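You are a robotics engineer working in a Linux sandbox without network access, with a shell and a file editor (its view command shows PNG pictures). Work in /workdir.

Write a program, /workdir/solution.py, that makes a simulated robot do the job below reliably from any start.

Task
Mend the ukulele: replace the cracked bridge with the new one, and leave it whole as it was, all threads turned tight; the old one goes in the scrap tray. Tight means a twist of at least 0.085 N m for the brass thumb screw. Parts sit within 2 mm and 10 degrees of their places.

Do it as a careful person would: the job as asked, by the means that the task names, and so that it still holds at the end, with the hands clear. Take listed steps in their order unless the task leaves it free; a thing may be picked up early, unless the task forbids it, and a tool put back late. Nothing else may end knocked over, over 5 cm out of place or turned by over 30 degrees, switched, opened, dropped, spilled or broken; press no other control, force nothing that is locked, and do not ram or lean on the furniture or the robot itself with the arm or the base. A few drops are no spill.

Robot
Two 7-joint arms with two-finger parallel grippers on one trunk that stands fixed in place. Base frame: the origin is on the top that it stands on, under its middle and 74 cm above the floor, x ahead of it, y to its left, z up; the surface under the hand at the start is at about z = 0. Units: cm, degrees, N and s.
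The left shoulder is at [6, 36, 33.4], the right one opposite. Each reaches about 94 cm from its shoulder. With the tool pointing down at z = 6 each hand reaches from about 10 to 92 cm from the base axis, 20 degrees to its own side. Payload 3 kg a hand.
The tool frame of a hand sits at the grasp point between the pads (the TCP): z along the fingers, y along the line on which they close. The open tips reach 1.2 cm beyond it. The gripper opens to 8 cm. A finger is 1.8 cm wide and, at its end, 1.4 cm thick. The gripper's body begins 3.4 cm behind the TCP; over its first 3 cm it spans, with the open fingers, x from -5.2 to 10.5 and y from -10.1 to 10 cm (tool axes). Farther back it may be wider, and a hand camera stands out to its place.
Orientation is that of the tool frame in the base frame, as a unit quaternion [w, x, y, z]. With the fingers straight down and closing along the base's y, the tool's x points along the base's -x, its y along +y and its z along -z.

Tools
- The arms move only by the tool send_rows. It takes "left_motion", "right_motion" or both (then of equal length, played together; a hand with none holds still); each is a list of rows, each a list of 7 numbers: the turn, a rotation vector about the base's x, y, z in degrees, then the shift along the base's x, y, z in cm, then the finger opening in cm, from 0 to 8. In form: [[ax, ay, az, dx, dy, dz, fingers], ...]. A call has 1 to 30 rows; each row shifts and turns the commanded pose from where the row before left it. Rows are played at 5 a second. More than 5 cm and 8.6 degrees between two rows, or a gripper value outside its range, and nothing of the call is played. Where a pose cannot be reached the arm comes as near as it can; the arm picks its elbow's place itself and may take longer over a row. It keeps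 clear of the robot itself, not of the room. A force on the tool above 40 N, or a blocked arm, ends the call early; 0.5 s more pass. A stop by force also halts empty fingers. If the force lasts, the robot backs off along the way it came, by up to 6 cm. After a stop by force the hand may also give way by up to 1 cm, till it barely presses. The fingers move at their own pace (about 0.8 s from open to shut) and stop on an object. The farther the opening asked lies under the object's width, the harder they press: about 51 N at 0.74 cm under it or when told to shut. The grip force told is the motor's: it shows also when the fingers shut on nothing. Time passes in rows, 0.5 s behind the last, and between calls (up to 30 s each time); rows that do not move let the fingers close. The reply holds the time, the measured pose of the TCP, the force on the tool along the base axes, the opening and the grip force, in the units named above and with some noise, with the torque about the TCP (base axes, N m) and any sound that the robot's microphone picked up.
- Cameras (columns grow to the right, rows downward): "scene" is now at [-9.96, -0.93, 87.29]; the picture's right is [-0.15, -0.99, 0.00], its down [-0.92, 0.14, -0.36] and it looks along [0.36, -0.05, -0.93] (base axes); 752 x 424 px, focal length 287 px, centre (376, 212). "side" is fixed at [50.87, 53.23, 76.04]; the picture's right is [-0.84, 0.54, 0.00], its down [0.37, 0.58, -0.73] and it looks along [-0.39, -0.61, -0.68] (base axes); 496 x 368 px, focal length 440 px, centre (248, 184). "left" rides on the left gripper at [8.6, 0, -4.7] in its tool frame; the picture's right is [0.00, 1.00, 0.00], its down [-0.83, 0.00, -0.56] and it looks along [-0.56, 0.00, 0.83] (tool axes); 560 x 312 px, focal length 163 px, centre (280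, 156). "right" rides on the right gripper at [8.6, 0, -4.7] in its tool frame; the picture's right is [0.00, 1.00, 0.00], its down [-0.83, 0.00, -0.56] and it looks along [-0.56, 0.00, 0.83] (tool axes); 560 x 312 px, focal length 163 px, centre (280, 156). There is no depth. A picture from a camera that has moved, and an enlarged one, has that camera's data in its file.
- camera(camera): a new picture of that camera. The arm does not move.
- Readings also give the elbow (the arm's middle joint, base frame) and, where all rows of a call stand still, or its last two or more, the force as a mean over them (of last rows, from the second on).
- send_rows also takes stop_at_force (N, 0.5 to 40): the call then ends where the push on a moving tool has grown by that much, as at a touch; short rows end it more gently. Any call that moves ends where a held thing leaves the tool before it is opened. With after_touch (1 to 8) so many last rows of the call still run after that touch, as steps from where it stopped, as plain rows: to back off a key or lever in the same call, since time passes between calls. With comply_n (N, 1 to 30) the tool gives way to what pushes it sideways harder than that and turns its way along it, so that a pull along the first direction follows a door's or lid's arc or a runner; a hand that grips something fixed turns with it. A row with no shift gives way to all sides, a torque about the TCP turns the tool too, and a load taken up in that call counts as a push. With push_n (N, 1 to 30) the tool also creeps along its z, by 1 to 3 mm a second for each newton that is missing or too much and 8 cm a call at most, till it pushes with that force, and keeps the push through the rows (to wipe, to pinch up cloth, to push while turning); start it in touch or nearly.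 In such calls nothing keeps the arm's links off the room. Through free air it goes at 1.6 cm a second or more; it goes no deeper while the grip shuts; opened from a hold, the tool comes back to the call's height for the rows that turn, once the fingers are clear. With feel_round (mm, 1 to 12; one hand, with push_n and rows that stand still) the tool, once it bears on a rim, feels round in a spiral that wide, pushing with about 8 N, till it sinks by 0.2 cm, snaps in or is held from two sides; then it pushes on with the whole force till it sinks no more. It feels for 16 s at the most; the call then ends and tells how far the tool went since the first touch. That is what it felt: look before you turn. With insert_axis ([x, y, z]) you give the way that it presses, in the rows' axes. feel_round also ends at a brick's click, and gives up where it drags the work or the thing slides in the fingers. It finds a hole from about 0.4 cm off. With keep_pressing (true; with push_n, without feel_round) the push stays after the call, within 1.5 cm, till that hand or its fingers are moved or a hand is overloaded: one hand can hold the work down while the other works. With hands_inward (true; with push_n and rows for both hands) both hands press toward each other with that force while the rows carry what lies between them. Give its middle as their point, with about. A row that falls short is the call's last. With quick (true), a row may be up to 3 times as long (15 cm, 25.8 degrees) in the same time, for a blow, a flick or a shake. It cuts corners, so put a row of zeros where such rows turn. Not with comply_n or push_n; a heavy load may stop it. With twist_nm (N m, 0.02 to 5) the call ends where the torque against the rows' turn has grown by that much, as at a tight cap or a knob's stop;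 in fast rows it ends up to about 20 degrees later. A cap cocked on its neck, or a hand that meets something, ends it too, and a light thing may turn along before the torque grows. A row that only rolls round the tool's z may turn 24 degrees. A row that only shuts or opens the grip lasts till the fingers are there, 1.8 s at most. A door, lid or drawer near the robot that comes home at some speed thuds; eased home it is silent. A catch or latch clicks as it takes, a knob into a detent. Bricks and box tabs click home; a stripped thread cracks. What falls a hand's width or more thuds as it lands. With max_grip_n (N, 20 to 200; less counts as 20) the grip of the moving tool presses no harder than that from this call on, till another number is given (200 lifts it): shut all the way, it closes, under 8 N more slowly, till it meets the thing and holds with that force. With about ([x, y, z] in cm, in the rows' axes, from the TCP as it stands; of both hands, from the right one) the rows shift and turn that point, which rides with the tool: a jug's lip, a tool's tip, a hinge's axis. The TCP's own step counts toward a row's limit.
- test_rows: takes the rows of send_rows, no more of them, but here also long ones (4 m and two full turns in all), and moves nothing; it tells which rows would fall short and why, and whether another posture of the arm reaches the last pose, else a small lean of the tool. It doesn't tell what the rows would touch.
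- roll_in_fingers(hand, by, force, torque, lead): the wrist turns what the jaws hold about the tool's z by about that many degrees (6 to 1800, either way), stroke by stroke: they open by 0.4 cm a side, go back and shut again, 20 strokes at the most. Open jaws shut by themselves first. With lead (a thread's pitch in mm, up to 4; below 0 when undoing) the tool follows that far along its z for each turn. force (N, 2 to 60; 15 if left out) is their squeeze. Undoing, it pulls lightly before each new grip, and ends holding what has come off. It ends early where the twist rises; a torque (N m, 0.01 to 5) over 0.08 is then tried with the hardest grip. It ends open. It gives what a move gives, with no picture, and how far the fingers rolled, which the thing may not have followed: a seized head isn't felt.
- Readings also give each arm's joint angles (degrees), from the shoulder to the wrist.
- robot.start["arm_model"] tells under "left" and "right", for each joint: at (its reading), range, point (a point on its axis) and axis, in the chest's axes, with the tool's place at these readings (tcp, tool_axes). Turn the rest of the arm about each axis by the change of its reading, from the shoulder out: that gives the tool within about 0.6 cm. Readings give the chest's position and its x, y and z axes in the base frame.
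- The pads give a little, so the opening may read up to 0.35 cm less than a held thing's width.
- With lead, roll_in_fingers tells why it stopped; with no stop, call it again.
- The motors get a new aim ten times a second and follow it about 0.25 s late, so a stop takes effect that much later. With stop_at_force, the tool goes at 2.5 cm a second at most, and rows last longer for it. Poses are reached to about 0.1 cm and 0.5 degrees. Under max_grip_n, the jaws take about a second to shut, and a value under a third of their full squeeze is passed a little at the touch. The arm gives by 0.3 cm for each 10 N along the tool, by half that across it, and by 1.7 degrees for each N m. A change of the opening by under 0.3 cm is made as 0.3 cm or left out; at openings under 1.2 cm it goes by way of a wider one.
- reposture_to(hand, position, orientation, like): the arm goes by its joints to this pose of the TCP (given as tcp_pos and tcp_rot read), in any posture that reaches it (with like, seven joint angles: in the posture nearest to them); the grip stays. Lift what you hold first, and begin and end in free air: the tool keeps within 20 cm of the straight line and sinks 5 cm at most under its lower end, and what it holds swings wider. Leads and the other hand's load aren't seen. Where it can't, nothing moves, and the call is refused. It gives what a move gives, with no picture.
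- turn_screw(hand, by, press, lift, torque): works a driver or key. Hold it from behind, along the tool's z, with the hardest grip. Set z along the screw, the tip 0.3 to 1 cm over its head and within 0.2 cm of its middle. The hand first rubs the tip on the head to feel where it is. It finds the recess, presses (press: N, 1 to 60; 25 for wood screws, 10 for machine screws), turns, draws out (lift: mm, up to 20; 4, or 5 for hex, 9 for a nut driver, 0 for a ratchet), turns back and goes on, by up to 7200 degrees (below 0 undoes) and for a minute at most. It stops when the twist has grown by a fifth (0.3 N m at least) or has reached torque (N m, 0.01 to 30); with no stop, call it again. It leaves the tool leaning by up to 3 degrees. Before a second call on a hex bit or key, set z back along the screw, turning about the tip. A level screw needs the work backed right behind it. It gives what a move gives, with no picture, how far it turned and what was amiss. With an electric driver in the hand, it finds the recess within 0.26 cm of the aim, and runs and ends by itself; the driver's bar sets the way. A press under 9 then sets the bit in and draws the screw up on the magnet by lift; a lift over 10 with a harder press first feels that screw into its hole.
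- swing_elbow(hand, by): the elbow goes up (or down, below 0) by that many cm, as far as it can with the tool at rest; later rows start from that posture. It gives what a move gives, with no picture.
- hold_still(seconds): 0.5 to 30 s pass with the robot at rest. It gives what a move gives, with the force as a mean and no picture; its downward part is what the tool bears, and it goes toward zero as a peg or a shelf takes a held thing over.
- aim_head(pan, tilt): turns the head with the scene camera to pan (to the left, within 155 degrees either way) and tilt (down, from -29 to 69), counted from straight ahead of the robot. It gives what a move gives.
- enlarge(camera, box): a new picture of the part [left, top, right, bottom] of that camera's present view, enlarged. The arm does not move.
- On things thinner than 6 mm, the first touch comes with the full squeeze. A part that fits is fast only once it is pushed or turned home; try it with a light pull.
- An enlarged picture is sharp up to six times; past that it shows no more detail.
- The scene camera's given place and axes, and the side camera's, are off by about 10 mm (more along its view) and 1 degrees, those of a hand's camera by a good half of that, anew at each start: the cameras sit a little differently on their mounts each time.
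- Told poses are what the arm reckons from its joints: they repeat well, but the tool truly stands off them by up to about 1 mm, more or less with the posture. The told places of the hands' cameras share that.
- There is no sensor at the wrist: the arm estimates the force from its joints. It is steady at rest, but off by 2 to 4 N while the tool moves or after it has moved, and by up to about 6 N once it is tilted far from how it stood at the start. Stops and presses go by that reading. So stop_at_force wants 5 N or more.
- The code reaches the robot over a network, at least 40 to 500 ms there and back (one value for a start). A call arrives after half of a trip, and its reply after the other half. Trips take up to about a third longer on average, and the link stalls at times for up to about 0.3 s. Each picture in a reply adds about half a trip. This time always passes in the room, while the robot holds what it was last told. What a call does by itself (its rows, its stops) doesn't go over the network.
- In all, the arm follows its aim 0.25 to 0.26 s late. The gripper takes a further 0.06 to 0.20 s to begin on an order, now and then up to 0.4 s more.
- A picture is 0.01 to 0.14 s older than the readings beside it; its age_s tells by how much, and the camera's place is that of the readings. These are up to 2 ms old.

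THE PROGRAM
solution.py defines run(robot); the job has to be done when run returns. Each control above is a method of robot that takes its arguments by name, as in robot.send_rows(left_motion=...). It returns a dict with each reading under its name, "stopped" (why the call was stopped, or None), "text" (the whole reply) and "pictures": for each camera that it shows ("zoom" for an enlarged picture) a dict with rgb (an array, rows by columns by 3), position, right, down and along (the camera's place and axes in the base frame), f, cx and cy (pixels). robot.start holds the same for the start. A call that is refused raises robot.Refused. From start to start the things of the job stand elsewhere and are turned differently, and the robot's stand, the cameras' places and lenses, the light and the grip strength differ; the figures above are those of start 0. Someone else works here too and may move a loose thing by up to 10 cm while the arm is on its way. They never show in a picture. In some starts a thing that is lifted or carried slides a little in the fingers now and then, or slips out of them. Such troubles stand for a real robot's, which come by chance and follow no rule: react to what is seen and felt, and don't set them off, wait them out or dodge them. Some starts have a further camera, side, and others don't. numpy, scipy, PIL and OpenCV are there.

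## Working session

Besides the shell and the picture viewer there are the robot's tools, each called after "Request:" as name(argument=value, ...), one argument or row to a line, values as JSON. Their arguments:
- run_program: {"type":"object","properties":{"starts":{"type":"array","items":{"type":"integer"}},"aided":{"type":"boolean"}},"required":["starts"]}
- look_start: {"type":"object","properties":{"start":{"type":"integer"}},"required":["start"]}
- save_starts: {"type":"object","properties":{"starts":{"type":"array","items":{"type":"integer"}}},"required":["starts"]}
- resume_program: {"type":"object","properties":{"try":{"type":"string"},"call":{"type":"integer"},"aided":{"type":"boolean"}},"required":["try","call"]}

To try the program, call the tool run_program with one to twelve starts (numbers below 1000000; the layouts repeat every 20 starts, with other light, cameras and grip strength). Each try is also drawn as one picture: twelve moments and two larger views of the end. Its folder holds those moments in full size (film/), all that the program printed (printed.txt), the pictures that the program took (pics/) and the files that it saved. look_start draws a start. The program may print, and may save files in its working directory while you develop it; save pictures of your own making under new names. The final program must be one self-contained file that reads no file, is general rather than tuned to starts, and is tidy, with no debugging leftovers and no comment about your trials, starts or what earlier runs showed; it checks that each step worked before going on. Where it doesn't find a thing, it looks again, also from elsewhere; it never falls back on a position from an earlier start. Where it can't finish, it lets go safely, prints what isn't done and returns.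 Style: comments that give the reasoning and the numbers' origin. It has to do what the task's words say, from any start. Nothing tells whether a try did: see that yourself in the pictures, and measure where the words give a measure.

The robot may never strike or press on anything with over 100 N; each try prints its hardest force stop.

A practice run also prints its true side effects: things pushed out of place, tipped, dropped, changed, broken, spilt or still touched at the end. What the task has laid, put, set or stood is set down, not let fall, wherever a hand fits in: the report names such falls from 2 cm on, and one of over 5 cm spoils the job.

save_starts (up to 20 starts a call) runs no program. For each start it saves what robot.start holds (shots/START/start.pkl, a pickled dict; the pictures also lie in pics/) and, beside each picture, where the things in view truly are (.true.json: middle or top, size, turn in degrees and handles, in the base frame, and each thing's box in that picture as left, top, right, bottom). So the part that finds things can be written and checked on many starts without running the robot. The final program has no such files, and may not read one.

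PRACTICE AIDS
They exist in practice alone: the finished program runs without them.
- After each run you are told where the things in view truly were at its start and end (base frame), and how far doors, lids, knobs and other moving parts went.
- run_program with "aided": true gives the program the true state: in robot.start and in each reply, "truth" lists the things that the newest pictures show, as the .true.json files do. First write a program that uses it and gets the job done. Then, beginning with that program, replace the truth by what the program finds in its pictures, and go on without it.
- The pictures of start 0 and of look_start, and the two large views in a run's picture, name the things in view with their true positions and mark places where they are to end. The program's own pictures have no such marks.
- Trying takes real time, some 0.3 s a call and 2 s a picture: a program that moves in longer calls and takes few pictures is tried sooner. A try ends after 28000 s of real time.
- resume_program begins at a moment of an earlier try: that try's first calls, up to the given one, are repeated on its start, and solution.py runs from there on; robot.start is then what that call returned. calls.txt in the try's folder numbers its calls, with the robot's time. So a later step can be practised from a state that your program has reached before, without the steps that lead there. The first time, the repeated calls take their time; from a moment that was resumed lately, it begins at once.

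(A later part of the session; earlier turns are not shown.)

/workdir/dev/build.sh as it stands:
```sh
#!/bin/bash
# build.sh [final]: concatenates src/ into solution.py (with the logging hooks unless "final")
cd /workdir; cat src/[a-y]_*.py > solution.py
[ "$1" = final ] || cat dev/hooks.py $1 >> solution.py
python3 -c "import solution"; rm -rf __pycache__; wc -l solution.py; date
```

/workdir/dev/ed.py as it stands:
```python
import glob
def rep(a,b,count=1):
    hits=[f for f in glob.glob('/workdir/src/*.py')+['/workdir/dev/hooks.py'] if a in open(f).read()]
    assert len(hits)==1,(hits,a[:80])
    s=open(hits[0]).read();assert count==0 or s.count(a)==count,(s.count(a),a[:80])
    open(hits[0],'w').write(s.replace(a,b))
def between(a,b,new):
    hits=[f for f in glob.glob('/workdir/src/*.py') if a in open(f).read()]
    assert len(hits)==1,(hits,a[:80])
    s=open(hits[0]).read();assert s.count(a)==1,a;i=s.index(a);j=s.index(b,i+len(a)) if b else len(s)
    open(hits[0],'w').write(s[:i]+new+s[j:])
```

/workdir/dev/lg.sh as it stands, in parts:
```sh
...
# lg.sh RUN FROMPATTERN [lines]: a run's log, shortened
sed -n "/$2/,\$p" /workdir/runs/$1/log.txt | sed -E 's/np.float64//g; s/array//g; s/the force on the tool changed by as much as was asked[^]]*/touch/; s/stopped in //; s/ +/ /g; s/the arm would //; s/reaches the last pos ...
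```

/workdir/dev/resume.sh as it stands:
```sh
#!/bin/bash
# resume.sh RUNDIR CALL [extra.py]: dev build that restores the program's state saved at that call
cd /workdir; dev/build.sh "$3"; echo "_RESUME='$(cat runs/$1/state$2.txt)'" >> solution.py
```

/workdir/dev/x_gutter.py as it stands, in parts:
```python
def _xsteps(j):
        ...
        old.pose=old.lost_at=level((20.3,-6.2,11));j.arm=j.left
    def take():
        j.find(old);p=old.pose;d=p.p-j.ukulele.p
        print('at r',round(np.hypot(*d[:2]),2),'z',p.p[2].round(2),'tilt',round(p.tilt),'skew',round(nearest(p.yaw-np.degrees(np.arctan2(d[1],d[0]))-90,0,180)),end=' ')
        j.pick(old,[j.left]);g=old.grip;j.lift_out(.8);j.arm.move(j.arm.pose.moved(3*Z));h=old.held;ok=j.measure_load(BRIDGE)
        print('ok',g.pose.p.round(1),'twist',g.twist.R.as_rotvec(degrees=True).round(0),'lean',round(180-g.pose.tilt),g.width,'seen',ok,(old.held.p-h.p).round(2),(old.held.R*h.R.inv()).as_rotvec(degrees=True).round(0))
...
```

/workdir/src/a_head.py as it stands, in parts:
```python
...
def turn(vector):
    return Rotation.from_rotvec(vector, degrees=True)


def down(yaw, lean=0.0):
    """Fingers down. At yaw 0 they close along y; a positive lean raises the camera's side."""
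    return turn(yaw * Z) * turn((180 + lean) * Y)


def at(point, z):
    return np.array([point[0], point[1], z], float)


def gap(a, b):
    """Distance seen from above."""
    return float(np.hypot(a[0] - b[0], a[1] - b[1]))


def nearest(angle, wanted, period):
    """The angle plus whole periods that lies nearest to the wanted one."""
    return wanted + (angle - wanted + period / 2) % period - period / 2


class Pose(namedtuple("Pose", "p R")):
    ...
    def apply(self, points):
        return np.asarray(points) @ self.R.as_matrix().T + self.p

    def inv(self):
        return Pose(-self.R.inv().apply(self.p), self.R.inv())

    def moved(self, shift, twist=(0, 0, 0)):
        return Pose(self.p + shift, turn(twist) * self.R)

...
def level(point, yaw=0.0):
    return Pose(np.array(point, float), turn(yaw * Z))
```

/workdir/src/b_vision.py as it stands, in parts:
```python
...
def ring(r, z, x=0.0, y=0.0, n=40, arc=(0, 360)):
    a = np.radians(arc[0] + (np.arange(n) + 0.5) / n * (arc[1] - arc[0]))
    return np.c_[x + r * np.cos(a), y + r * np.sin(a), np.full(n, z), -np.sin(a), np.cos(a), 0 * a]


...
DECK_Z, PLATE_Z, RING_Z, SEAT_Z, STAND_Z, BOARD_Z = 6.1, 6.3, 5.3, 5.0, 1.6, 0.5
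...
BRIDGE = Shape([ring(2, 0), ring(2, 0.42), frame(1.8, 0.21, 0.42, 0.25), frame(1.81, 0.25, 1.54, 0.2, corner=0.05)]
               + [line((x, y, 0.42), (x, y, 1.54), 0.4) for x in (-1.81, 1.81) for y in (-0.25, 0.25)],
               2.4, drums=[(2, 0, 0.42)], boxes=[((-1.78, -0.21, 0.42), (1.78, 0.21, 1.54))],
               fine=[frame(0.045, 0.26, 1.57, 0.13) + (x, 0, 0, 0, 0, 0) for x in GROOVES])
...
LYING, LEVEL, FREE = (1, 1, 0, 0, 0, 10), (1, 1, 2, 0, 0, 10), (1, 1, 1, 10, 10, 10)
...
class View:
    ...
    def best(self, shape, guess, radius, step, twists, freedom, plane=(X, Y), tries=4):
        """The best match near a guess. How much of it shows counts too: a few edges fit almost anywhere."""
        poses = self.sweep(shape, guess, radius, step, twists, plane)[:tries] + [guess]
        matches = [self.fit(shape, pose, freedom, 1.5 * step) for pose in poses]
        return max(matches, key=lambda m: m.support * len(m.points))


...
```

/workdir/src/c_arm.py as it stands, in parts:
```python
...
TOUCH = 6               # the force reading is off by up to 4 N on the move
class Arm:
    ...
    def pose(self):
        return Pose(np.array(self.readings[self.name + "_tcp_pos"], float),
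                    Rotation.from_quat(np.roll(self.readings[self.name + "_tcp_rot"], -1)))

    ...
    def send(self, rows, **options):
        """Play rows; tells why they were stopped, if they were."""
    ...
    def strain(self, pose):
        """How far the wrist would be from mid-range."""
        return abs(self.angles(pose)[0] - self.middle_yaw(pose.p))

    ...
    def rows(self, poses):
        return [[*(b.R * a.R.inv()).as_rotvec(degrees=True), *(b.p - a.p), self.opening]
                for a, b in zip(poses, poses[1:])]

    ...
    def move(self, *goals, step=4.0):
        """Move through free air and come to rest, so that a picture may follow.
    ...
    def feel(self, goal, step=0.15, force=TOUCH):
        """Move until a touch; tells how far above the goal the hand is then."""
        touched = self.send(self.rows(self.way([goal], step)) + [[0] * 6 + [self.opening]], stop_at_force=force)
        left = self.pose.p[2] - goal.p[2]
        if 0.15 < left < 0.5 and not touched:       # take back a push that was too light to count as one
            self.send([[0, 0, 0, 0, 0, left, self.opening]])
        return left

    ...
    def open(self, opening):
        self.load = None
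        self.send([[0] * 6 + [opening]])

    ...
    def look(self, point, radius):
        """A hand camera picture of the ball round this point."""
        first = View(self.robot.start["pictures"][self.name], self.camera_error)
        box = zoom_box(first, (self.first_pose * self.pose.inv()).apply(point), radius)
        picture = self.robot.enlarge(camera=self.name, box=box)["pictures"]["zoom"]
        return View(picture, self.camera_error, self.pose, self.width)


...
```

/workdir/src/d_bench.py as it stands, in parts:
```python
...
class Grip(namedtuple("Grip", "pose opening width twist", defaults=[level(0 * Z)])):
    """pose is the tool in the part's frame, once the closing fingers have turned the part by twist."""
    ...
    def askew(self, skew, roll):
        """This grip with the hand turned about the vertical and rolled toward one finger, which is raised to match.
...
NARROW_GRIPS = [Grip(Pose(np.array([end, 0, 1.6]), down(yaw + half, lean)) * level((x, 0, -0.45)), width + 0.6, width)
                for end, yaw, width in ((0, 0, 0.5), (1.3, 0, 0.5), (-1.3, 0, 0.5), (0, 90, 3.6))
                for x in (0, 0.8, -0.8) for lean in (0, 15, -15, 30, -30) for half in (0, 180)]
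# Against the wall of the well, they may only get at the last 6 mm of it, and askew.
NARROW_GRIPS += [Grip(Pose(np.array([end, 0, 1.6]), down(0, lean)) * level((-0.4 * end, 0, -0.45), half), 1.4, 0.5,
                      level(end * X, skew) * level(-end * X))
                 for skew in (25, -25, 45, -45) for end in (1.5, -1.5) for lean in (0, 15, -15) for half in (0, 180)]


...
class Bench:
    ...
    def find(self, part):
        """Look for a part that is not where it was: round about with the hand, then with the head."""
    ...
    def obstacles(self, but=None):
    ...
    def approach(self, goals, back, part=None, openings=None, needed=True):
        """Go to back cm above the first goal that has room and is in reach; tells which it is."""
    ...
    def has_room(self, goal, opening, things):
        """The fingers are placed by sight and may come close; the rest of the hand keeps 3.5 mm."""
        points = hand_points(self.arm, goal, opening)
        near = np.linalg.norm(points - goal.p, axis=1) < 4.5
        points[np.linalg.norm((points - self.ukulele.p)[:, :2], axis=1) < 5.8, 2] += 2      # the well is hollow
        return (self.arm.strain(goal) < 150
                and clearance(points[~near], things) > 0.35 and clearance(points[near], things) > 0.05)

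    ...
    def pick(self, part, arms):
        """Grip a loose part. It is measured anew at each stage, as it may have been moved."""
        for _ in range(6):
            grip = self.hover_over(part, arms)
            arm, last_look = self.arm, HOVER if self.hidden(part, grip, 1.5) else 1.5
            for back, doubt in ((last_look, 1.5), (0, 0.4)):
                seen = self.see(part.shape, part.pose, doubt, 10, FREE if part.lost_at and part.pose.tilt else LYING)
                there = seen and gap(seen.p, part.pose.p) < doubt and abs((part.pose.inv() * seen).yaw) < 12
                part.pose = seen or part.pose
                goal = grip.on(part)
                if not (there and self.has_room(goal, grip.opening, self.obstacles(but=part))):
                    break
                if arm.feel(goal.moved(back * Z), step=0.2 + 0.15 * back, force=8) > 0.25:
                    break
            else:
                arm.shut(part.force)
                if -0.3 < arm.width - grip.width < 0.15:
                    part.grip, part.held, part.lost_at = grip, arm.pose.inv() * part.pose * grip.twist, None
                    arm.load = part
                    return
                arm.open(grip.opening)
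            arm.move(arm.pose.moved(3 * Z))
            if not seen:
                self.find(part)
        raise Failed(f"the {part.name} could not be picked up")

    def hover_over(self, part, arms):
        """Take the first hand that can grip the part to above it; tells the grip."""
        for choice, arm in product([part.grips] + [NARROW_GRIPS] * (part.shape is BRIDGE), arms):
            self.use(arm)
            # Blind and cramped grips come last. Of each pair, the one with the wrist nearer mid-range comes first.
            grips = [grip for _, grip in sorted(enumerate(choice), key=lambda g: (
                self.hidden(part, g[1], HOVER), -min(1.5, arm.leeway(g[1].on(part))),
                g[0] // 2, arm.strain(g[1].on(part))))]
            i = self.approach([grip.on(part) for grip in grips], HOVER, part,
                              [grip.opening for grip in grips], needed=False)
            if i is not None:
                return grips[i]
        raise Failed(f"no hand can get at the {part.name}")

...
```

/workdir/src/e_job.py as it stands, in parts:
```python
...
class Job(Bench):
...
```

```bash
cd /workdir && grep -v "m0\|m1" runs/046_start210/log.txt | head -24 | cut -c1-200; grep -A12 "== pick" runs/046_start210/log.txt | head -30 | cut -c1-200
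```

```text
0#169 #### STEP put the cracked bridge in the scrap tray
0#169 #### STEP take
0#169 == find cracked bridge cpu1
484#171    approach (0, 'left', array([20.38, -6.23, 18.97]), array([-117.,    0.,    0.,    0.]), [75, -4, -4, 147, 0, 37, -45])
484#187    find_fallen (np.True_, '[21.07 -5.91  4.4 ] y9.1 t22.9')
484#187 == pick cracked bridge cpu10
484#187    approach (None, 'left', array([20.38, -6.23, 18.97]), array([-117.,    0.,    0.,    0.]), [75, -4, -4, 147, 0, 37, -45])
500#189    approach (144, 'left', array([22.6 , -6.02, 11.78]), array([-126.,   22.,   -6.,   -0.]), [75, 15, -3, 133, -14, 53, -43])
507#194    shut (array([22.76, -5.7 ,  7.01]), 0.67, 28.0)
510#196    approach (None, 'left', array([22.73, -5.91,  9.9 ]), array([-124.,   23.,   -5.,   -0.]), [76, 18, -4, 132, -14, 52, -42])
512#198    approach (120, 'left', array([22.88, -6.01, 11.94]), array([-144.,   23.,   -5.,   -0.]), [74, 15, -2, 131, -14, 55, -62])
514#200    approach (None, 'left', array([22.84, -6.03, 14.9 ]), array([-144.,   23.,   -5.,   -0.]), [73, 12, -1, 131, -14, 59, -63])
514#200    approach (None, 'left', array([22.84, -6.03, 14.9 ]), array([-144.,   23.,   -5.,   -0.]), [73, 12, -1, 131, -14, 59, -63])
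514#200 XXXX Failed('no hand can get at the cracked bridge') ['take', 'pick', 'hover_over']
515#201 == find cracked bridge cpu12
519#203    approach (0, 'left', array([20.3 , -6.18, 19.07]), array([-116.,   -0.,   -0.,   -0.]), [72, -4, -1, 147, -1, 37, -44])
519#219    find_fallen (np.True_, '[21.   -6.15  4.35] y0.9 t23.2')
519#219 == pick cracked bridge cpu22
519#219    approach (None, 'left', array([20.3 , -6.18, 19.07]), array([-116.,   -0.,   -0.,   -0.]), [72, -4, -1, 147, -1, 37, -44])
519#219    approach (None, 'left', array([20.3 , -6.18, 19.07]), array([-116.,   -0.,   -0.,   -0.]), [72, -4, -1, 147, -1, 37, -44])
519#219 XXXX Failed('no hand can get at the cracked bridge') ['take', 'pick', 'hover_over']
519#219 == find cracked bridge cpu22
533#221    approach (0, 'left', array([20.31, -6.17, 18.97]), array([-116.,   -0.,    0.,   -0.]), [72, -4, -1, 147, 0, 37, -45])
533#237    find_fallen (np.True_, '[21.   -6.15  4.36] y0.8 t23.1')
484#187 == pick cracked bridge cpu10
484#187    approach (None, 'left', array([20.38, -6.23, 18.97]), array([-117.,    0.,    0.,    0.]), [75, -4, -4, 147, 0, 37, -45])
500#189    approach (144, 'left', array([22.6 , -6.02, 11.78]), array([-126.,   22.,   -6.,   -0.]), [75, 15, -3, 133, -14, 53, -43])
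500#190     m026_BRIDGE r 1.5 free [21.08 -5.83  4.48] y9.3 t22.8 s0.80
503#192     m027_BRIDGE r 0.4 free [21.09 -5.79  4.59] y10.5 t23.7 s0.73
507#194    shut (array([22.76, -5.7 ,  7.01]), 0.67, 28.0)
510#196    approach (None, 'left', array([22.73, -5.91,  9.9 ]), array([-124.,   23.,   -5.,   -0.]), [76, 18, -4, 132, -14, 52, -42])
512#198    approach (120, 'left', array([22.88, -6.01, 11.94]), array([-144.,   23.,   -5.,   -0.]), [74, 15, -2, 131, -14, 55, -62])
512#199     m028_BRIDGE r 1.5 free [20.99 -6.02  4.45] y1.3 t23.5 s0.73
514#200    approach (None, 'left', array([22.84, -6.03, 14.9 ]), array([-144.,   23.,   -5.,   -0.]), [73, 12, -1, 131, -14, 59, -63])
514#200    approach (None, 'left', array([22.84, -6.03, 14.9 ]), array([-144.,   23.,   -5.,   -0.]), [73, 12, -1, 131, -14, 59, -63])
514#200 XXXX Failed('no hand can get at the cracked bridge') ['take', 'pick', 'hover_over']
515#201 == find cracked bridge cpu12
--
519#219 == pick cracked bridge cpu22
519#219    approach (None, 'left', array([20.3 , -6.18, 19.07]), array([-116.,   -0.,   -0.,   -0.]), [72, -4, -1, 147, -1, 37, -44])
519#219    approach (None, 'left', array([20.3 , -6.18, 19.07]), array([-116.,   -0.,   -0.,   -0.]), [72, -4, -1, 147, -1, 37, -44])
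519#219 XXXX Failed('no hand can get at the cracked bridge') ['take', 'pick', 'hover_over']
519#219 == find cracked bridge cpu22
533#221    approach (0, 'left', array([20.31, -6.17, 18.97]), array([-116.,   -0.,    0.,   -0.]), [72, -4, -1, 147, 0, 37, -45])
533#223     m054_BRIDGE r 1.0 ly [20.87 -8.33  0.  ] y-3.8 t0.0 s0.28
533#224     m055_BRIDGE r 1.0 ly [ 20.09 -18.43   0.  ] y0.0 t0.0 s0.18
533#225     m056_BRIDGE r 1.0 ly [ 22.45 -17.44   0.  ] y0.1 t0.0 s0.25
533#226     m057_BRIDGE r 1.0 ly [16.   -1.28  0.  ] y71.5 t0.0 s0.25
533#227     m058_BRIDGE r 1.0 ly [24.84 -8.67  0.  ] y26.5 t0.0 s0.20
533#228     m059_BRIDGE r 1.0 free [19.5   0.59  2.15] y28.9 t50.6 s0.18
533#228     m060_BRIDGE r 0.5 free [19.99  0.8   2.75] y13.7 t56.7 s0.17
--
533#237 == pick cracked bridge cpu32
533#237    approach (None, 'left', array([20.31, -6.17, 18.97]), array([-116.,   -0.,    0.,   -0.]), [72, -4, -1, 147, 0, 37, -45])
```

```bash
cd /workdir/dev && cat > /tmp/e.py <<'EOF'
from ed import *
rep("""# Against the wall of the well, they may only get at the last 6 mm of it, and askew.
NARROW_GRIPS += [Grip(Pose(np.array([end, 0, 1.6]), down(0, lean)) * level((-0.4 * end, 0, -0.45), half), 1.4, 0.5,
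                      level(end * X, skew) * level(-end * X))
                 for skew in (25, -25, 45, -45) for end in (1.5, -1.5) for lean in (0, 15, -15) for half in (0, 180)]
""","")
rep("""        for _ in range(6):
            grip = self.hover_over(part, arms)
""","""        for _ in range(6):
            if part.shape is BRIDGE and self.swing_round(part):
                self.find(part)
            grip = self.hover_over(part, arms)
""")
rep("""    def hover_over(self, part, arms):
""","""    def swing_round(self, bridge):
        \"\"\"A bridge that has slid down the cone leaves no room for a finger between its saddle and the wall.

        Pushed along the wall by the saddle's higher end, it swings round until the saddle points uphill.
        Tells whether that was done.
        \"\"\"
        arm, (x, y, z), saddle = self.arm, bridge.pose.p - at(self.ukulele.p, 0), bridge.pose.R.apply(X)
        if not (3.6 < np.hypot(x, y) < 5 and z < SEAT_Z and abs(saddle[2]) < 0.3):      # the cone's slope is 0.39
            return False
        bearing, way = np.degrees(np.arctan2(y, x)), np.copysign(1, saddle[2] * (saddle @ (y, -x, 0)))
        # The fingertips pass 3 mm over the disc and 4 mm from the wall, and draw that end inward as they go.
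        arcs = [[level(at(self.ukulele.p, 6.55), bearing + way * a) * Pose((4.3 - a / 250) * X, down(half))
                 for a in range(-50, 26, 3)] for half in (0, 180)]
        things = self.obstacles(but=bridge)
        for arc in sorted(arcs, key=lambda arc: arm.strain(arc[12])):
            if (all(self.has_room(pose, 0, things) for pose in arc)
                    and self.approach(arc[:1], 2, bridge, [0], needed=False) is not None):
                if arm.feel(arc[0], step=0.25) < 0.25:
                    arm.send(arm.rows([arm.pose, *arc]), stop_at_force=10)
                arm.move(arm.pose.moved(3 * Z))
                return True
        return False

    def hover_over(self, part, arms):
""")
EOF
PYTHONPATH=. python3 /tmp/e.py; echo "_wrap(Job,'swing_round',lambda s,a,r:(r,_ps(s.arm.pose)))" > /tmp/l.txt; sed -i "/^_wrap(Job,'bears_twist'/r /tmp/l.txt" hooks.py; sed -i "s/lambda s,a,r:(r,_ps(s.arm.pose)))/lambda s,a,r:r)/" hooks.py
python3 - <<'EOF'
s=open('x_gutter.py').read()
s=s.replace("""        j.find(old);p=old.pose;d=p.p-j.ukulele.p
        print('at r',round(np.hypot(*d[:2]),2),'z',p.p[2].round(2),'tilt',round(p.tilt),'skew',round(nearest(p.yaw-np.degrees(np.arctan2(d[1],d[0]))-90,0,180)),end=' ')
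        j.pick(old,[j.left]);""","""        j.find(old);tell()
        j.pick(old,[j.left]);tell();""").replace("    def take():","""    def tell():
        p=old.pose;d=p.p-j.ukulele.p
        print('r',round(np.hypot(*d[:2]),2),'z',p.p[2].round(2),'tilt',round(p.tilt),'skew',round(nearest(p.yaw-np.degrees(np.arctan2(d[1],d[0]))-90,0,180)),end=' | ')
    def take():""")
open('x_gutter.py','w').write(s)
EOF
cd ..; dev/resume.sh 045_start210 169 dev/x_gutter.py
```

```text
1731 solution.py
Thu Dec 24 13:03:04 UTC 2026
```

Request:
resume_program(
  try="045_start210",
  call=190,
)

```text
start 210: the program ran to its end; ended at 1210 s after 660 calls; force stops 0; side effects: none; picture: runs/047_start210/film.png
truly, at the start (base frame, cm): new bridge middle [22.2, 13.9, 0.8], turned -41.0 degrees; cover plate middle [22.0, -2.0, 6.6], turned -90.0 degrees; brass thumb screw middle [22.0, 5.3, 6.2], turned -90.0 degrees; brass thumb screw middle [22.0, -9.3, 6.2], turned -90.0 degrees; cracked bridge middle [22.0, -2.0, 5.8], turned -90.0 degrees; scrap tray top [14.0, -25.5, 0.4], turned 90.0 degrees; resonator leaflet middle [49.0, -3.4, 13.3], turned -101.0 degrees; polish bottle middle [27.5, -53.5, 4.1], turned -90.0 degrees; pickup leaflet middle [52.9, 50.0, 13.3], turned -90.0 degrees; black screw coil middle [32.5, 39.0, 0.6], turned -90.0 degrees; duster middle [43.9, -64.3, 2.5], its own corners [[45.1, -54.6, 0.1], [40.9, -63.3, 0.1], [43.8, -70.9, 0.1], [42.7, -60.4, 4.2]], 16% lying open
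truly, at the end (base frame, cm): new bridge middle [22.2, 13.9, 0.8], turned -41.0 degrees; cover plate middle [5.9, 17.6, 1.1], turned -155.0 degrees; brass thumb screw middle [16.1, 18.6, 1.6], turned 110.0 degrees; brass thumb screw middle [16.1, 14.5, 1.6], turned 108.0 degrees; cracked bridge middle [24.1, -5.9, 5.4], turned -103.0 degrees; scrap tray top [14.0, -25.5, 0.4], turned 90.0 degrees
r 3.97 z 4.39 tilt 23 skew 23 | Could not take: no hand can get at the cracked bridge
r 4.13 z 4.4 tilt 23 skew 38 | Could not take: the cracked bridge could not be picked up
r 3.96 z 4.63 tilt 23 skew 55 | r 3.9 z 4.69 tilt 23 skew 56 | ok [ 0.9 -0.   1.8] twist [0. 0. 0.] lean 15 0.5 seen True [-0.   -0.07  0.01] [-0.  0.  1.]
r 4.18 z 4.41 tilt 24 skew 1 | Could not take 0: no hand can get at the cracked bridge
r 4.26 z 4.37 tilt 23 skew -11 | Could not take 0: no hand can get at the cracked bridge
r 4.23 z 4.45 tilt 23 skew -28 | r 4.16 z 4.58 tilt 24 skew -42 | ok [-2.2  0.   1.8] twist [0. 0. 0.] lean 15 0.5 seen True [0.37 0.07 0.3 ] [ -6.  15. -12.]
r 4.17 z 4.44 tilt 26 skew -17 | Could not take 1: no hand can get at the cracked bridge
r 4.21 z 4.41 tilt 24 skew -25 | Could not take 1: no hand can get at the cracked bridge
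r 4.29 z 4.41 tilt 23 skew -30 | r 4.2 z 4.58 tilt 23 skew -38 | ok [-2.1  0.   2. ] twist [0. 0. 0.] lean 0 0.5 seen True [-0.04  0.    0.14] [1. 1. 4.]
r 4.24 z 4.43 tilt 23 skew -15 | Could not take 2: no hand can get at the cracked bridge
r 14.59 z 0.95 tilt 49 skew 43 | Could not take 2: no hand can get at the cracked bridge
r 14.34 z 1.16 tilt 49 skew 22 | Could not take 2: no hand can get at the cracked bridge
r 4.24 z 4.43 tilt 23 skew -29 | Could not take 2: no hand can get at the cracked bridge
Not done: take 2; put 3; take 3; put 4; take 4; put 5; take 5; put 6; take 6; put 7; take 7
```

```bash
cd /workdir && grep -v " m[0-9]" runs/047_start210/log.txt | sed -E 's/np.float64//g; s/array//g; s/the force on the tool changed by as much as was asked[^]]*/touch/; s/ +/ /g' | head -60 | cut -c1-150; grep "find_fallen" -B25 runs/047_start210/log.txt | grep "s0.[6-9]" | head -20 | cut -c1-100
```

```text
0#169 #### STEP put the cracked bridge in the scrap tray
0#169 #### STEP take
0#169 == find cracked bridge cpu0
484#171 approach (0, 'left', ([20.38, -6.23, 18.97]), ([-117., 0., 0., 0.]), [75, -4, -4, 147, 0, 37, -45])
484#187 find_fallen (np.True_, '[21.08 -5.91 4.39] y9.1 t22.9')
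484#187 == pick cracked bridge cpu10
501#189 approach (0, 'left', ([24.63, -5.67, 8.53]), ([-54., 0., -0., 0.]), [74, 14, -7, 145, 4, 21, 9])
506#191 ! send_rows ['stopped in row 10 (left hand): touch] [23.47, -6.26, 6.66] [2.7, 2.1, -0.4] 0.0
507#192 swing_round True
507#192 == find cracked bridge cpu10
510#194 approach (0, 'left', ([20.36, -6.18, 19.03]), ([-117., 0., -0., 0.]), [69, -4, 2, 147, 0, 37, -46])
510#210 find_fallen (np.True_, '[20.17 -5.79 4.42] y11.7 t22.5')
510#210 approach (None, 'left', ([20.36, -6.18, 19.03]), ([-117., 0., -0., 0.]), [69, -4, 2, 147, 0, 37, -46])
510#210 approach (None, 'left', ([20.36, -6.18, 19.03]), ([-117., 0., -0., 0.]), [69, -4, 2, 147, 0, 37, -46])
510#210 XXXX Failed('no hand can get at the cracked bridge') ['take', 'pick', 'hover_over']
510#210 == find cracked bridge cpu20
523#212 approach (0, 'left', ([20.36, -6.27, 19. ]), ([-116., 0., -0., 0.]), [69, -4, 2, 147, 0, 37, -45])
523#228 find_fallen (np.True_, '[20.18 -5.75 4.4 ] y11.4 t23.0')
523#228 == pick cracked bridge cpu29
540#230 approach (0, 'left', ([23.79, -6.13, 8.52]), ([-67., -0., 0., -0.]), [69, 14, -2, 145, 2, 21, -1])
550#233 swing_round True
550#233 == find cracked bridge cpu29
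552#235 approach (0, 'left', ([20.31, -6.15, 19.04]), ([-116., -0., 0., 0.]), [52, -4, 20, 147, 3, 37, -47])
552#251 find_fallen (np.True_, '[18.11 -1.84 4.61] y-38.3 t23.3')
572#253 approach (96, 'left', ([17.26, -1.79, 11.43]), ([ 3., -6., -34., 0.]), [-7, -37, 102, 163, 7, 8, 94])
573#255 == find cracked bridge cpu39
579#257 approach (0, 'left', ([20.28, -6.19, 19.03]), ([-116., -0., 0., -0.]), [30, -5, 42, 147, 6, 37, -49])
579#273 find_fallen (np.True_, '[18.1 -1.85 4.61] y-38.5 t23.3')
579#273 swing_round False
598#275 approach (96, 'left', ([17.28, -1.78, 11.47]), ([ 2., -5., -34., -0.]), [-7, -35, 101, 163, -1, 8, 100])
599#277 == find cracked bridge cpu49
605#279 approach (0, 'left', ([20.29, -6.19, 19.07]), ([-116., -0., 0., -0.]), [33, -5, 39, 147, 6, 37, -49])
605#295 find_fallen (np.True_, '[18.1 -1.86 4.64] y-38.3 t23.4')
605#295 swing_round False
624#297 approach (96, 'left', ([17.28, -1.83, 11.51]), ([ 3., -5., -34., 0.]), [-8, -34, 99, 162, -8, 8, 105])
628#301 == find cracked bridge cpu60
634#303 approach (0, 'left', ([20.29, -6.18, 19.07]), ([-116., -0., 0., -0.]), [28, -5, 44, 147, 6, 37, -50])
634#319 find_fallen (np.True_, '[18.11 -1.87 4.6 ] y-38.3 t23.4')
634#319 swing_round False
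652#321 approach (96, 'left', ([17.29, -1.8 , 11.43]), ([ 2., -5., -34., -0.]), [-7, -35, 101, 163, 0, 8, 99])
654#323 == find cracked bridge cpu69
659#325 approach (0, 'left', ([20.32, -6.22, 19.1 ]), ([-116., 0., 0., 0.]), [32, -5, 40, 147, 5, 38, -49])
659#341 find_fallen (np.True_, '[18.08 -1.86 4.62] y-38.4 t23.3')
659#341 swing_round False
678#343 approach (96, 'left', ([17.33, -1.82, 11.41]), ([ 3., -5., -34., -0.]), [-8, -34, 100, 162, -6, 8, 103])
682#347 == find cracked bridge cpu80
688#349 approach (0, 'left', ([20.3 , -6.23, 19.03]), ([-116., -1., 0., -0.]), [28, -5, 43, 147, 7, 37, -50])
688#365 find_fallen (np.True_, '[18.1 -1.87 4.63] y-38.1 t23.4')
688#365 swing_round False
707#367 approach (96, 'left', ([17.35, -1.85, 11.48]), ([ 3., -6., -34., -0.]), [-7, -36, 101, 163, 1, 8, 98])
709#369 == find cracked bridge cpu90
714#371 approach (0, 'left', ([20.3 , -6.22, 19.13]), ([-116., -0., 0., 0.]), [32, -5, 40, 147, 6, 37, -49])
714#387 find_fallen (np.True_, '[18.07 -1.86 4.62] y-38.5 t23.3')
714#387 XXXX Failed('the cracked bridge could not be picked up') ['take', 'pick']
714#387 == find cracked bridge cpu101
729#389 approach (0, 'left', ([20.31, -6.21, 19. ]), ([-116., -0., 0., 0.]), [32, -5, 40, 147, 6, 37, -49])
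729#405 find_fallen (np.True_, '[18.09 -1.86 4.63] y-38.1 t23.4')
729#405 == pick cracked bridge cpu112
729#405 swing_round False
729#406 short: hort: row 15, 16, 17, 18 (row 15: the arm would meet the robot's body; short by 0.4 cm and 4.0 degrees; no clear posture reaches
484#182     m014_BRIDGE r 1.0 free [21.08 -5.91  4.38] y9.1 t22.9 s0.72
484#182     m015_BRIDGE r 0.5 free [21.08 -5.91  4.39] y9.1 t22.9 s0.74
484#186     m022_BRIDGE r 1.0 free [21.07 -5.92  4.38] y9.2 t22.7 s0.76
484#186     m023_BRIDGE r 0.5 free [21.07 -5.92  4.37] y9.1 t22.6 s0.72
510#204     m037_BRIDGE r 1.0 free [20.16 -5.81  4.36] y12.1 t22.9 s0.72
510#204     m038_BRIDGE r 0.5 free [20.17 -5.79  4.42] y11.7 t22.5 s0.76
510#205     m039_BRIDGE r 1.0 free [20.15 -5.8   4.4 ] y11.5 t22.6 s0.71
510#205     m040_BRIDGE r 0.5 free [20.16 -5.8   4.4 ] y11.5 t22.6 s0.73
510#207     m043_BRIDGE r 1.0 free [20.15 -5.78  4.36] y11.9 t24.2 s0.64
510#207     m044_BRIDGE r 0.5 free [20.15 -5.81  4.37] y11.3 t22.7 s0.70
523#223     m064_BRIDGE r 1.0 free [20.17 -5.76  4.38] y11.4 t22.9 s0.73
523#223     m065_BRIDGE r 0.5 free [20.18 -5.75  4.4 ] y11.4 t23.0 s0.75
552#246     m089_BRIDGE r 1.0 free [18.11 -1.85  4.62] y-38.5 t23.3 s0.76
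552#246     m090_BRIDGE r 0.5 free [18.11 -1.85  4.62] y-38.6 t23.3 s0.77
552#248     m093_BRIDGE r 1.0 free [18.11 -1.84  4.62] y-38.5 t23.2 s0.79
552#248     m094_BRIDGE r 0.5 free [18.11 -1.84  4.61] y-38.5 t23.2 s0.79
552#250     m097_BRIDGE r 1.0 free [18.12 -1.83  4.67] y-38.5 t23.0 s0.66
552#250     m098_BRIDGE r 0.5 free [18.11 -1.84  4.61] y-38.3 t23.3 s0.81
579#268     m115_BRIDGE r 1.0 free [18.1  -1.85  4.61] y-38.3 t23.4 s0.74
579#268     m116_BRIDGE r 0.5 free [18.1  -1.85  4.61] y-38.3 t23.4 s0.75
```

```bash
cd /workdir/dev && cat > /tmp/e.py <<'EOF'
from ed import *
between("    def swing_round(self, bridge):","    def hover_over(",'''    def draw_uphill(self, bridge):
        """A bridge that has slid down the cone leaves no room for a finger between its saddle and the wall.

        The shut fingertips press lightly on its disc and draw it toward the middle. Tells whether that was done.
        """
        arm, pose = self.arm, bridge.pose
        if not (3.2 < gap(pose.p, self.ukulele.p) < 5 and pose.p[2] < SEAT_Z):
            return False
        _, across, normal = pose.R.as_matrix().T
        uphill = np.cross(np.cross(normal, Z), normal) / np.hypot(*normal[:2])
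        goals = [pose * Pose(np.array([0, np.copysign(1.4, across[2]), 1.2]), down(yaw)) for yaw in (90, -90)]
        i = self.approach(goals, 2, bridge, [0, 0], needed=False)
        if i is not None:
            arm.move(goals[i].moved(1.8 * normal))
            arm.feel(goals[i].moved(-0.5 * normal))
            arm.send([[0, 0, 0, *(-0.15 * normal), 0]] + [[0, 0, 0, *(0.12 * uphill), 0]] * 12, stop_at_force=18)
            arm.move(arm.pose.moved(2 * normal), step=1.0)
        return i is not None

''')
rep("self.swing_round(part)","self.draw_uphill(part)")
EOF
cat ed.py; PYTHONPATH=. python3 /tmp/e.py; grep -n "def hover_over" ../src/d_bench.py; sed -i "s/swing_round/draw_uphill/" hooks.py; sed -i 's/enumerate(\[(270,0),.*\]): out/enumerate([(270,0),(280,-17)]): out/' x_gutter.py
cd ..; dev/resume.sh 045_start210 169 dev/x_gutter.py
```

```text
import glob
def rep(a,b,count=1):
    hits=[f for f in glob.glob('/workdir/src/*.py')+['/workdir/dev/hooks.py'] if a in open(f).read()]
    assert len(hits)==1,(hits,a[:80])
    s=open(hits[0]).read();assert count==0 or s.count(a)==count,(s.count(a),a[:80])
    open(hits[0],'w').write(s.replace(a,b))
def between(a,b,new):
    hits=[f for f in glob.glob('/workdir/src/*.py') if a in open(f).read()]
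    assert len(hits)==1,(hits,a[:80])
    s=open(hits[0]).read();assert s.count(a)==1,a;i=s.index(a);j=s.index(b,i+len(a)) if b else len(s)
    open(hits[0],'w').write(s[:i]+new+s[j:])
403:    def hover_over(self, part, arms):
1727 solution.py
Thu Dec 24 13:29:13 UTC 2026
```

Request:
resume_program(
  try="045_start210",
  call=190,
)

```text
start 210: the program ran to its end; ended at 668 s after 172 calls; force stops 0; side effects: none; picture: runs/048_start210/film.png
truly, at the start (base frame, cm): new bridge middle [22.2, 13.9, 0.8], turned -41.0 degrees; cover plate middle [22.0, -2.0, 6.6], turned -90.0 degrees; brass thumb screw middle [22.0, 5.3, 6.2], turned -90.0 degrees; brass thumb screw middle [22.0, -9.3, 6.2], turned -90.0 degrees; cracked bridge middle [22.0, -2.0, 5.8], turned -90.0 degrees; scrap tray top [14.0, -25.5, 0.4], turned 90.0 degrees; resonator leaflet middle [49.0, -3.4, 13.3], turned -101.0 degrees; polish bottle middle [27.5, -53.5, 4.1], turned -90.0 degrees; pickup leaflet middle [52.9, 50.0, 13.3], turned -90.0 degrees; black screw coil middle [32.5, 39.0, 0.6], turned -90.0 degrees; duster middle [43.9, -64.3, 2.5], its own corners [[45.1, -54.6, 0.1], [40.9, -63.3, 0.1], [43.8, -70.9, 0.1], [42.7, -60.4, 4.2]], 16% lying open
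truly, at the end (base frame, cm): new bridge middle [22.2, 13.9, 0.8], turned -41.0 degrees; cover plate middle [5.9, 17.6, 1.1], turned -155.0 degrees; brass thumb screw middle [16.1, 18.6, 1.6], turned 110.0 degrees; brass thumb screw middle [16.1, 14.5, 1.6], turned 108.0 degrees; cracked bridge middle [20.9, -6.1, 5.3], turned -79.0 degrees; scrap tray top [14.0, -25.5, 0.4], turned 90.0 degrees
r 3.97 z 4.39 tilt 23 skew 23 | Could not take: no hand can get at the cracked bridge
r 3.99 z 4.33 tilt 23 skew 24 | Could not take: no hand can get at the cracked bridge
r 3.97 z 4.35 tilt 23 skew 24 | Could not take: no hand can get at the cracked bridge
r 3.96 z 4.34 tilt 23 skew 24 | Could not take: no hand can get at the cracked bridge
Not done: take; put 0; take 0; put 1; take 1
```

```bash
cd /workdir && cat > dev/sl.sh <<'EOF'
#!/bin/bash
grep -v " m[0-9]" /workdir/runs/$1/log.txt | sed -E 's/np.float64//g; s/array//g; s/the force on the tool changed by as much as was asked[^]]*/touch/; s/ +/ /g' | sed -n "${2:-1,30}p" | cut -c1-150
EOF
chmod +x dev/sl.sh; dev/sl.sh 048_start210 5,14; cat runs/048_start210/calls.txt | sed -n 205,218p
```

```text
484#187 find_fallen (np.True_, '[21.07 -5.91 4.39] y9.1 t22.9')
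484#187 == pick cracked bridge cpu11
502#189 approach (1, 'left', ([20.7 , -5.1 , 7.99]), ([-81., 22., -6., 0.]), [79, 18, -5, 135, -14, 48, 4])
506#191 ! send_rows ['stopped in row 12 (left hand): touch] [20.71, -5.29, 6.63] [0.8, 0.9, -0.3] 0.0
510#193 draw_uphill True
510#193 == find cracked bridge cpu11
513#195 approach (0, 'left', ([20.34, -6.23, 18.99]), ([-116., 0., -0., 0.]), [74, -4, -2, 147, 0, 37, -45])
513#211 find_fallen (np.True_, '[20.98 -5.89 4.37] y8.8 t22.8')
513#211 approach (None, 'left', ([20.34, -6.23, 18.99]), ([-116., 0., -0., 0.]), [74, -4, -2, 147, 0, 37, -45])
513#211 approach (None, 'left', ([20.34, -6.23, 18.99]), ([-116., 0., -0., 0.]), [74, -4, -2, 147, 0, 37, -45])
205 492.7 s enlarge
206 493.6 s enlarge
207 494.7 s enlarge
208 495.6 s enlarge
209 496.5 s test_rows
210 501.5 s send_rows
211 502.6 s send_rows
212 505.5 s send_rows
213 508.8 s send_rows
214 510.2 s send_rows
215 510.4 s test_rows
216 513.4 s send_rows
217 513.5 s enlarge
218 514.3 s enlarge
```

```bash
cd /workdir/dev && cat > x_drag.py <<'EOF'


def _xsteps(j):
    old=j.old
    def go():
        j.arm=arm=j.left;old.pose=old.lost_at=level((20.3,-6.2,11));j.find(old);pose=old.pose
        _, across, normal = pose.R.as_matrix().T
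        uphill = np.cross(np.cross(normal, Z), normal) / np.hypot(*normal[:2])
        goals = [pose * Pose(np.array([0, np.copysign(1.4, across[2]), 1.2]), down(yaw)) for yaw in (90, -90)]
        i = j.approach(goals, 2, old, [0, 0], needed=False)
        def tell(t):
            m=arm.look(pose.p,4).best(BRIDGE,pose,1.5,.1,[0*Z],FREE)
            print(t,pose.inv().apply(arm.pose.p).round(2),arm.readings['left_contact_force'],pose.inv().apply(m.pose.p).round(2),round(m.pose.tilt),round(m.support,2))
        arm.move(goals[i].moved(1.8 * normal));tell('above')
        arm.feel(goals[i].moved(-0.5 * normal));tell('touch')
        arm.send([[0]*7]*6,push_n=8,keep_pressing=True);tell('press')
        print(arm.send([[0, 0, 0, *(0.12 * uphill), 0]] * 12,push_n=8,keep_pressing=True));tell('dragged')
        arm.move(arm.pose.moved(2 * normal), step=1.0);tell('free')
    return [("put the cracked bridge in the scrap tray",go)]
Job.steps=_xsteps
EOF
cd ..; dev/resume.sh 045_start210 169 dev/x_drag.py
```

```text
1724 solution.py
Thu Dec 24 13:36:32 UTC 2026
```

Request:
resume_program(
  try="045_start210",
  call=190,
)

```text
start 210: the program ran to its end; ended at 523 s after 35 calls; force stops 0; side effects: none; picture: runs/049_start210/film.png
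truly, at the start (base frame, cm): new bridge middle [22.2, 13.9, 0.8], turned -41.0 degrees; cover plate middle [22.0, -2.0, 6.6], turned -90.0 degrees; brass thumb screw middle [22.0, 5.3, 6.2], turned -90.0 degrees; brass thumb screw middle [22.0, -9.3, 6.2], turned -90.0 degrees; cracked bridge middle [22.0, -2.0, 5.8], turned -90.0 degrees; scrap tray top [14.0, -25.5, 0.4], turned 90.0 degrees; resonator leaflet middle [49.0, -3.4, 13.3], turned -101.0 degrees; polish bottle middle [27.5, -53.5, 4.1], turned -90.0 degrees; pickup leaflet middle [52.9, 50.0, 13.3], turned -90.0 degrees; black screw coil middle [32.5, 39.0, 0.6], turned -90.0 degrees; duster middle [43.9, -64.3, 2.5], its own corners [[45.1, -54.6, 0.1], [40.9, -63.3, 0.1], [43.8, -70.9, 0.1], [42.7, -60.4, 4.2]], 16% lying open
truly, at the end (base frame, cm): new bridge middle [22.2, 13.9, 0.8], turned -41.0 degrees; cover plate middle [5.9, 17.6, 1.1], turned -155.0 degrees; brass thumb screw middle [16.1, 18.6, 1.6], turned 110.0 degrees; brass thumb screw middle [16.1, 14.5, 1.6], turned 108.0 degrees; cracked bridge middle [20.9, -6.0, 5.3], turned -78.0 degrees; scrap tray top [14.0, -25.5, 0.4], turned 90.0 degrees
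above [0.05 1.42 3.03] [0.2, 0.4, -0.1] [0.12 0.17 0.17] 23 0.76
touch [-0.01  1.38  1.89] [0.4, 0.0, -0.2] [0.1  0.18 0.15] 23 0.73
press [-0.02  1.38  1.88] [-0.2, -1.2, 8.8] [ 0.05 -0.11 -0.12] 24 0.75
None
dragged [0.45 2.49 1.83] [-2.0, -6.6, 4.8] [0.51 1.4  0.34] 22 0.65
free [0.58 2.73 3.29] [-0.4, 1.1, -1.4] [0.03 0.23 0.08] 23 0.7
```

```bash
cd /workdir/dev && cat > /tmp/e.py <<'EOF'
from ed import *
between("    def draw_uphill(self, bridge):","    def hover_over(",'''    def draw_uphill(self, bridge):
        """A bridge that has slid down the cone leaves no room for a finger between its saddle and the wall.

        The shut fingertips press lightly on the high side of its disc and draw it up onto the ring.
        Tells whether that was done.
        """
        arm, pose = self.arm, bridge.pose
        if not (2.8 < gap(pose.p, self.ukulele.p) < 5 and pose.p[2] < RING_Z):
            return False
        rise_x, rise_y, _ = pose.R.inv().apply(Z)
        spot = at(pose.apply((2 * rise_x, np.copysign(1.5, rise_y), 0.4)), RING_Z + 1)
        goals = [Pose(spot, down(pose.yaw + yaw + askew)) for askew in (0, 12, -12) for yaw in (90, -90)]
        i = self.approach(goals, 1.8, bridge, [0] * len(goals), needed=False)
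        if i is not None:
            arm.feel(goals[i])
            arm.send([[0] * 7] * 3 + [[0, 0, 0, *at(self.ukulele.p - pose.p, 0) / 27, 0]] * 27, push_n=TOUCH)
            arm.move(arm.pose.moved(2 * Z), step=1.0)
        return i is not None

''')
EOF
PYTHONPATH=. python3 /tmp/e.py; sed -i 's/enumerate(\[(270,0),.*\]): out/enumerate([(270,0),(90,-20),(200,80),(10,45),(300,-65),(150,10)]): out/' x_gutter.py
cd ..; dev/resume.sh 045_start210 169 dev/x_gutter.py
```

```text
1727 solution.py
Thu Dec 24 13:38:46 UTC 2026
```

Request:
resume_program(
  try="045_start210",
  call=190,
)

```text
start 210: the program ran to its end; ended at 698 s after 168 calls; force stops 2, the hardest at 40 N; side effects: none; picture: runs/050_start210/film.png
truly, at the start (base frame, cm): new bridge middle [22.2, 13.9, 0.8], turned -41.0 degrees; cover plate middle [22.0, -2.0, 6.6], turned -90.0 degrees; brass thumb screw middle [22.0, 5.3, 6.2], turned -90.0 degrees; brass thumb screw middle [22.0, -9.3, 6.2], turned -90.0 degrees; cracked bridge middle [22.0, -2.0, 5.8], turned -90.0 degrees; scrap tray top [14.0, -25.5, 0.4], turned 90.0 degrees; resonator leaflet middle [49.0, -3.4, 13.3], turned -101.0 degrees; polish bottle middle [27.5, -53.5, 4.1], turned -90.0 degrees; pickup leaflet middle [52.9, 50.0, 13.3], turned -90.0 degrees; black screw coil middle [32.5, 39.0, 0.6], turned -90.0 degrees; duster middle [43.9, -64.3, 2.5], its own corners [[45.1, -54.6, 0.1], [40.9, -63.3, 0.1], [43.8, -70.9, 0.1], [42.7, -60.4, 4.2]], 16% lying open
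truly, at the end (base frame, cm): new bridge middle [22.2, 13.9, 0.8], turned -41.0 degrees; cover plate middle [5.9, 17.6, 1.1], turned -155.0 degrees; brass thumb screw middle [16.1, 18.6, 1.6], turned 110.0 degrees; brass thumb screw middle [16.1, 14.5, 1.6], turned 108.0 degrees; cracked bridge middle [20.9, -5.8, 5.3], turned -79.0 degrees; scrap tray top [14.0, -25.5, 0.4], turned 90.0 degrees
r 3.97 z 4.38 tilt 23 skew 23 | Could not take: no hand can get at the cracked bridge
r 3.95 z 4.36 tilt 23 skew 23 | Could not take: no hand can get at the cracked bridge
r 3.98 z 4.32 tilt 23 skew 25 | Could not take: no hand can get at the cracked bridge
r 3.74 z 4.36 tilt 23 skew 25 | Could not take: no hand can get at the cracked bridge
Not done: take; put 0; take 0; put 1; take 1; put 2; take 2; put 3; take 3; put 4; take 4; put 5; take 5
```

```bash
cd /workdir && dev/sl.sh 050_start210 5,50 | grep -v "None\|find"; sed -n 209,215p runs/050_start210/calls.txt
```

```text
484#187 == pick cracked bridge cpu11
504#189 approach (0, 'left', ([20.94, -4.64, 8.09]), ([-261., 0., 0., 0.]), [75, 12, -5, 150, 4, 19, -194])
507#190 ! send_rows ['stopped in row 10 (left hand): touch] [21.02, -4.65, 7.06] [0.6, 1.3, 0.0] 0.0
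512#191 ! send_rows ['stopped in row 26 (left hand): the force on the tool passed its limit at 40 N (the readings are from after the'] [21.82, -1.68, 
514#192 draw_uphill True
520#194 approach (0, 'left', ([20.18, -6.21, 19. ]), ([-116., 0., -0., 0.]), [67, -4, 5, 147, 0, 37, -45])
520#210 XXXX Failed('no hand can get at the cracked bridge') ['take', 'pick', 'hover_over']
535#212 approach (0, 'left', ([20.32, -6.19, 19.03]), ([-116., -0., 0., 0.]), [66, -4, 5, 147, 1, 36, -46])
535#228 == pick cracked bridge cpu33
556#230 approach (0, 'left', ([21.09, -4.63, 8.18]), ([-262., -0., 0., 0.]), [70, 12, 0, 150, 0, 18, -192])
559#231 ! send_rows ['stopped in row 11 (left hand): touch] [21.1, -4.66, 7.07] [0.6, 2.0, 0.2] 0.0
564#232 ! send_rows ['stopped in row 24 (left hand): the force on the tool passed its limit at 40 N (the readings are from after the'] [21.91, -1.91, 
566#233 draw_uphill True
571#235 approach (0, 'left', ([20.3 , -6.34, 18.98]), ([-116., -0., 0., -0.]), [61, -4, 10, 147, 1, 37, -46])
571#251 XXXX Failed('no hand can get at the cracked bridge') ['take', 'pick', 'hover_over']
586#253 approach (0, 'left', ([20.31, -6.23, 18.99]), ([-116., -0., 0., -0.]), [61, -4, 10, 147, 1, 37, -46])
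586#269 == pick cracked bridge cpu55
607#271 approach (0, 'left', ([20.91, -4.59, 8.15]), ([-261., -0., -0., 0.]), [65, 12, 4, 150, -3, 18, -189])
610#272 ! send_rows ['stopped in row 11 (left hand): touch] [20.91, -4.62, 7.05] [0.2, 1.2, -0.1] 0.0
618#274 draw_uphill True
624#276 approach (0, 'left', ([20.37, -6.25, 19.06]), ([-116., -0., 0., -0.]), [55, -4, 17, 147, 2, 37, -47])
624#292 XXXX Failed('no hand can get at the cracked bridge') ['take', 'pick', 'hover_over']
639#294 approach (0, 'left', ([20.28, -6.13, 18.92]), ([-116., -0., -0., -0.]), [55, -4, 17, 147, 2, 36, -46])
639#310 == pick cracked bridge cpu77
660#312 approach (0, 'left', ([21.06, -4.36, 8.01]), ([-262., -0., -0., -0.]), [58, 12, 10, 150, -7, 18, -187])
662#313 ! send_rows ['stopped in row 9 (left hand): touch] [21.05, -4.42, 7.04] [0.3, 1.4, 0.3] 0.0
670#315 draw_uphill True
209 496.7 s test_rows
210 504.1 s send_rows
211 506.8 s send_rows
212 512.5 s send_rows
213 513.9 s send_rows
214 514.0 s test_rows
215 519.5 s send_rows
```

```bash
cd /workdir/dev && cat > /tmp/e.py <<'EOF'
from ed import *
between("    def draw_uphill(self, bridge):","    def hover_over(",'''    def draw_uphill(self, bridge):
        """A bridge that has slid down the cone leaves no room for a finger between its saddle and the wall.

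        The shut fingertips press flat on the high half of its disc, draw that over the ring's edge,
        tip it level there and slide it on until it stays. Tells whether that was tried.
        """
        arm, pose, radius = self.arm, bridge.pose, gap(bridge.pose.p, self.ukulele.p)
        if not (3 < radius < 5 and pose.p[2] < RING_Z):
            return False
        inward, normal, rise = at(self.ukulele.p - pose.p, 0) / radius, pose.R.apply(Z), pose.R.inv().apply(Z)
        spot = np.array([2 * rise[0], np.copysign(1.4, rise[1]), 1.2])
        goals = [pose * Pose(spot, down(yaw + skew)) for skew in (0, 10, -10) for yaw in (90, -90)]
        i = self.approach([goal.moved(1.8 * normal) for goal in goals], 0, bridge, [0] * len(goals), needed=False)
        if i is None:
            return False
        arm.feel(goals[i])
        drawn, edge = arm.pose.moved((radius - 3.4) * at(inward, 0.4)), at(self.ukulele.p - 2.4 * inward, RING_Z)
        tipped = Pose(edge, turn(pose.tilt * np.cross(normal, Z) / np.hypot(*normal[:2]))) * drawn.moved(-edge)
        way = arm.way([drawn, tipped, tipped.moved(2.2 * inward)], 0.2, twist=4)
        arm.send([[0] * 7] * 3 + arm.rows(way), push_n=8, stop_at_force=20)
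        arm.move(arm.pose.moved(2 * Z), step=1.0)
        return True

''')
EOF
PYTHONPATH=. python3 /tmp/e.py
cd ..; dev/resume.sh 045_start210 169 dev/x_gutter.py
```

```text
1731 solution.py
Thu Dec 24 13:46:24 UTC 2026
```

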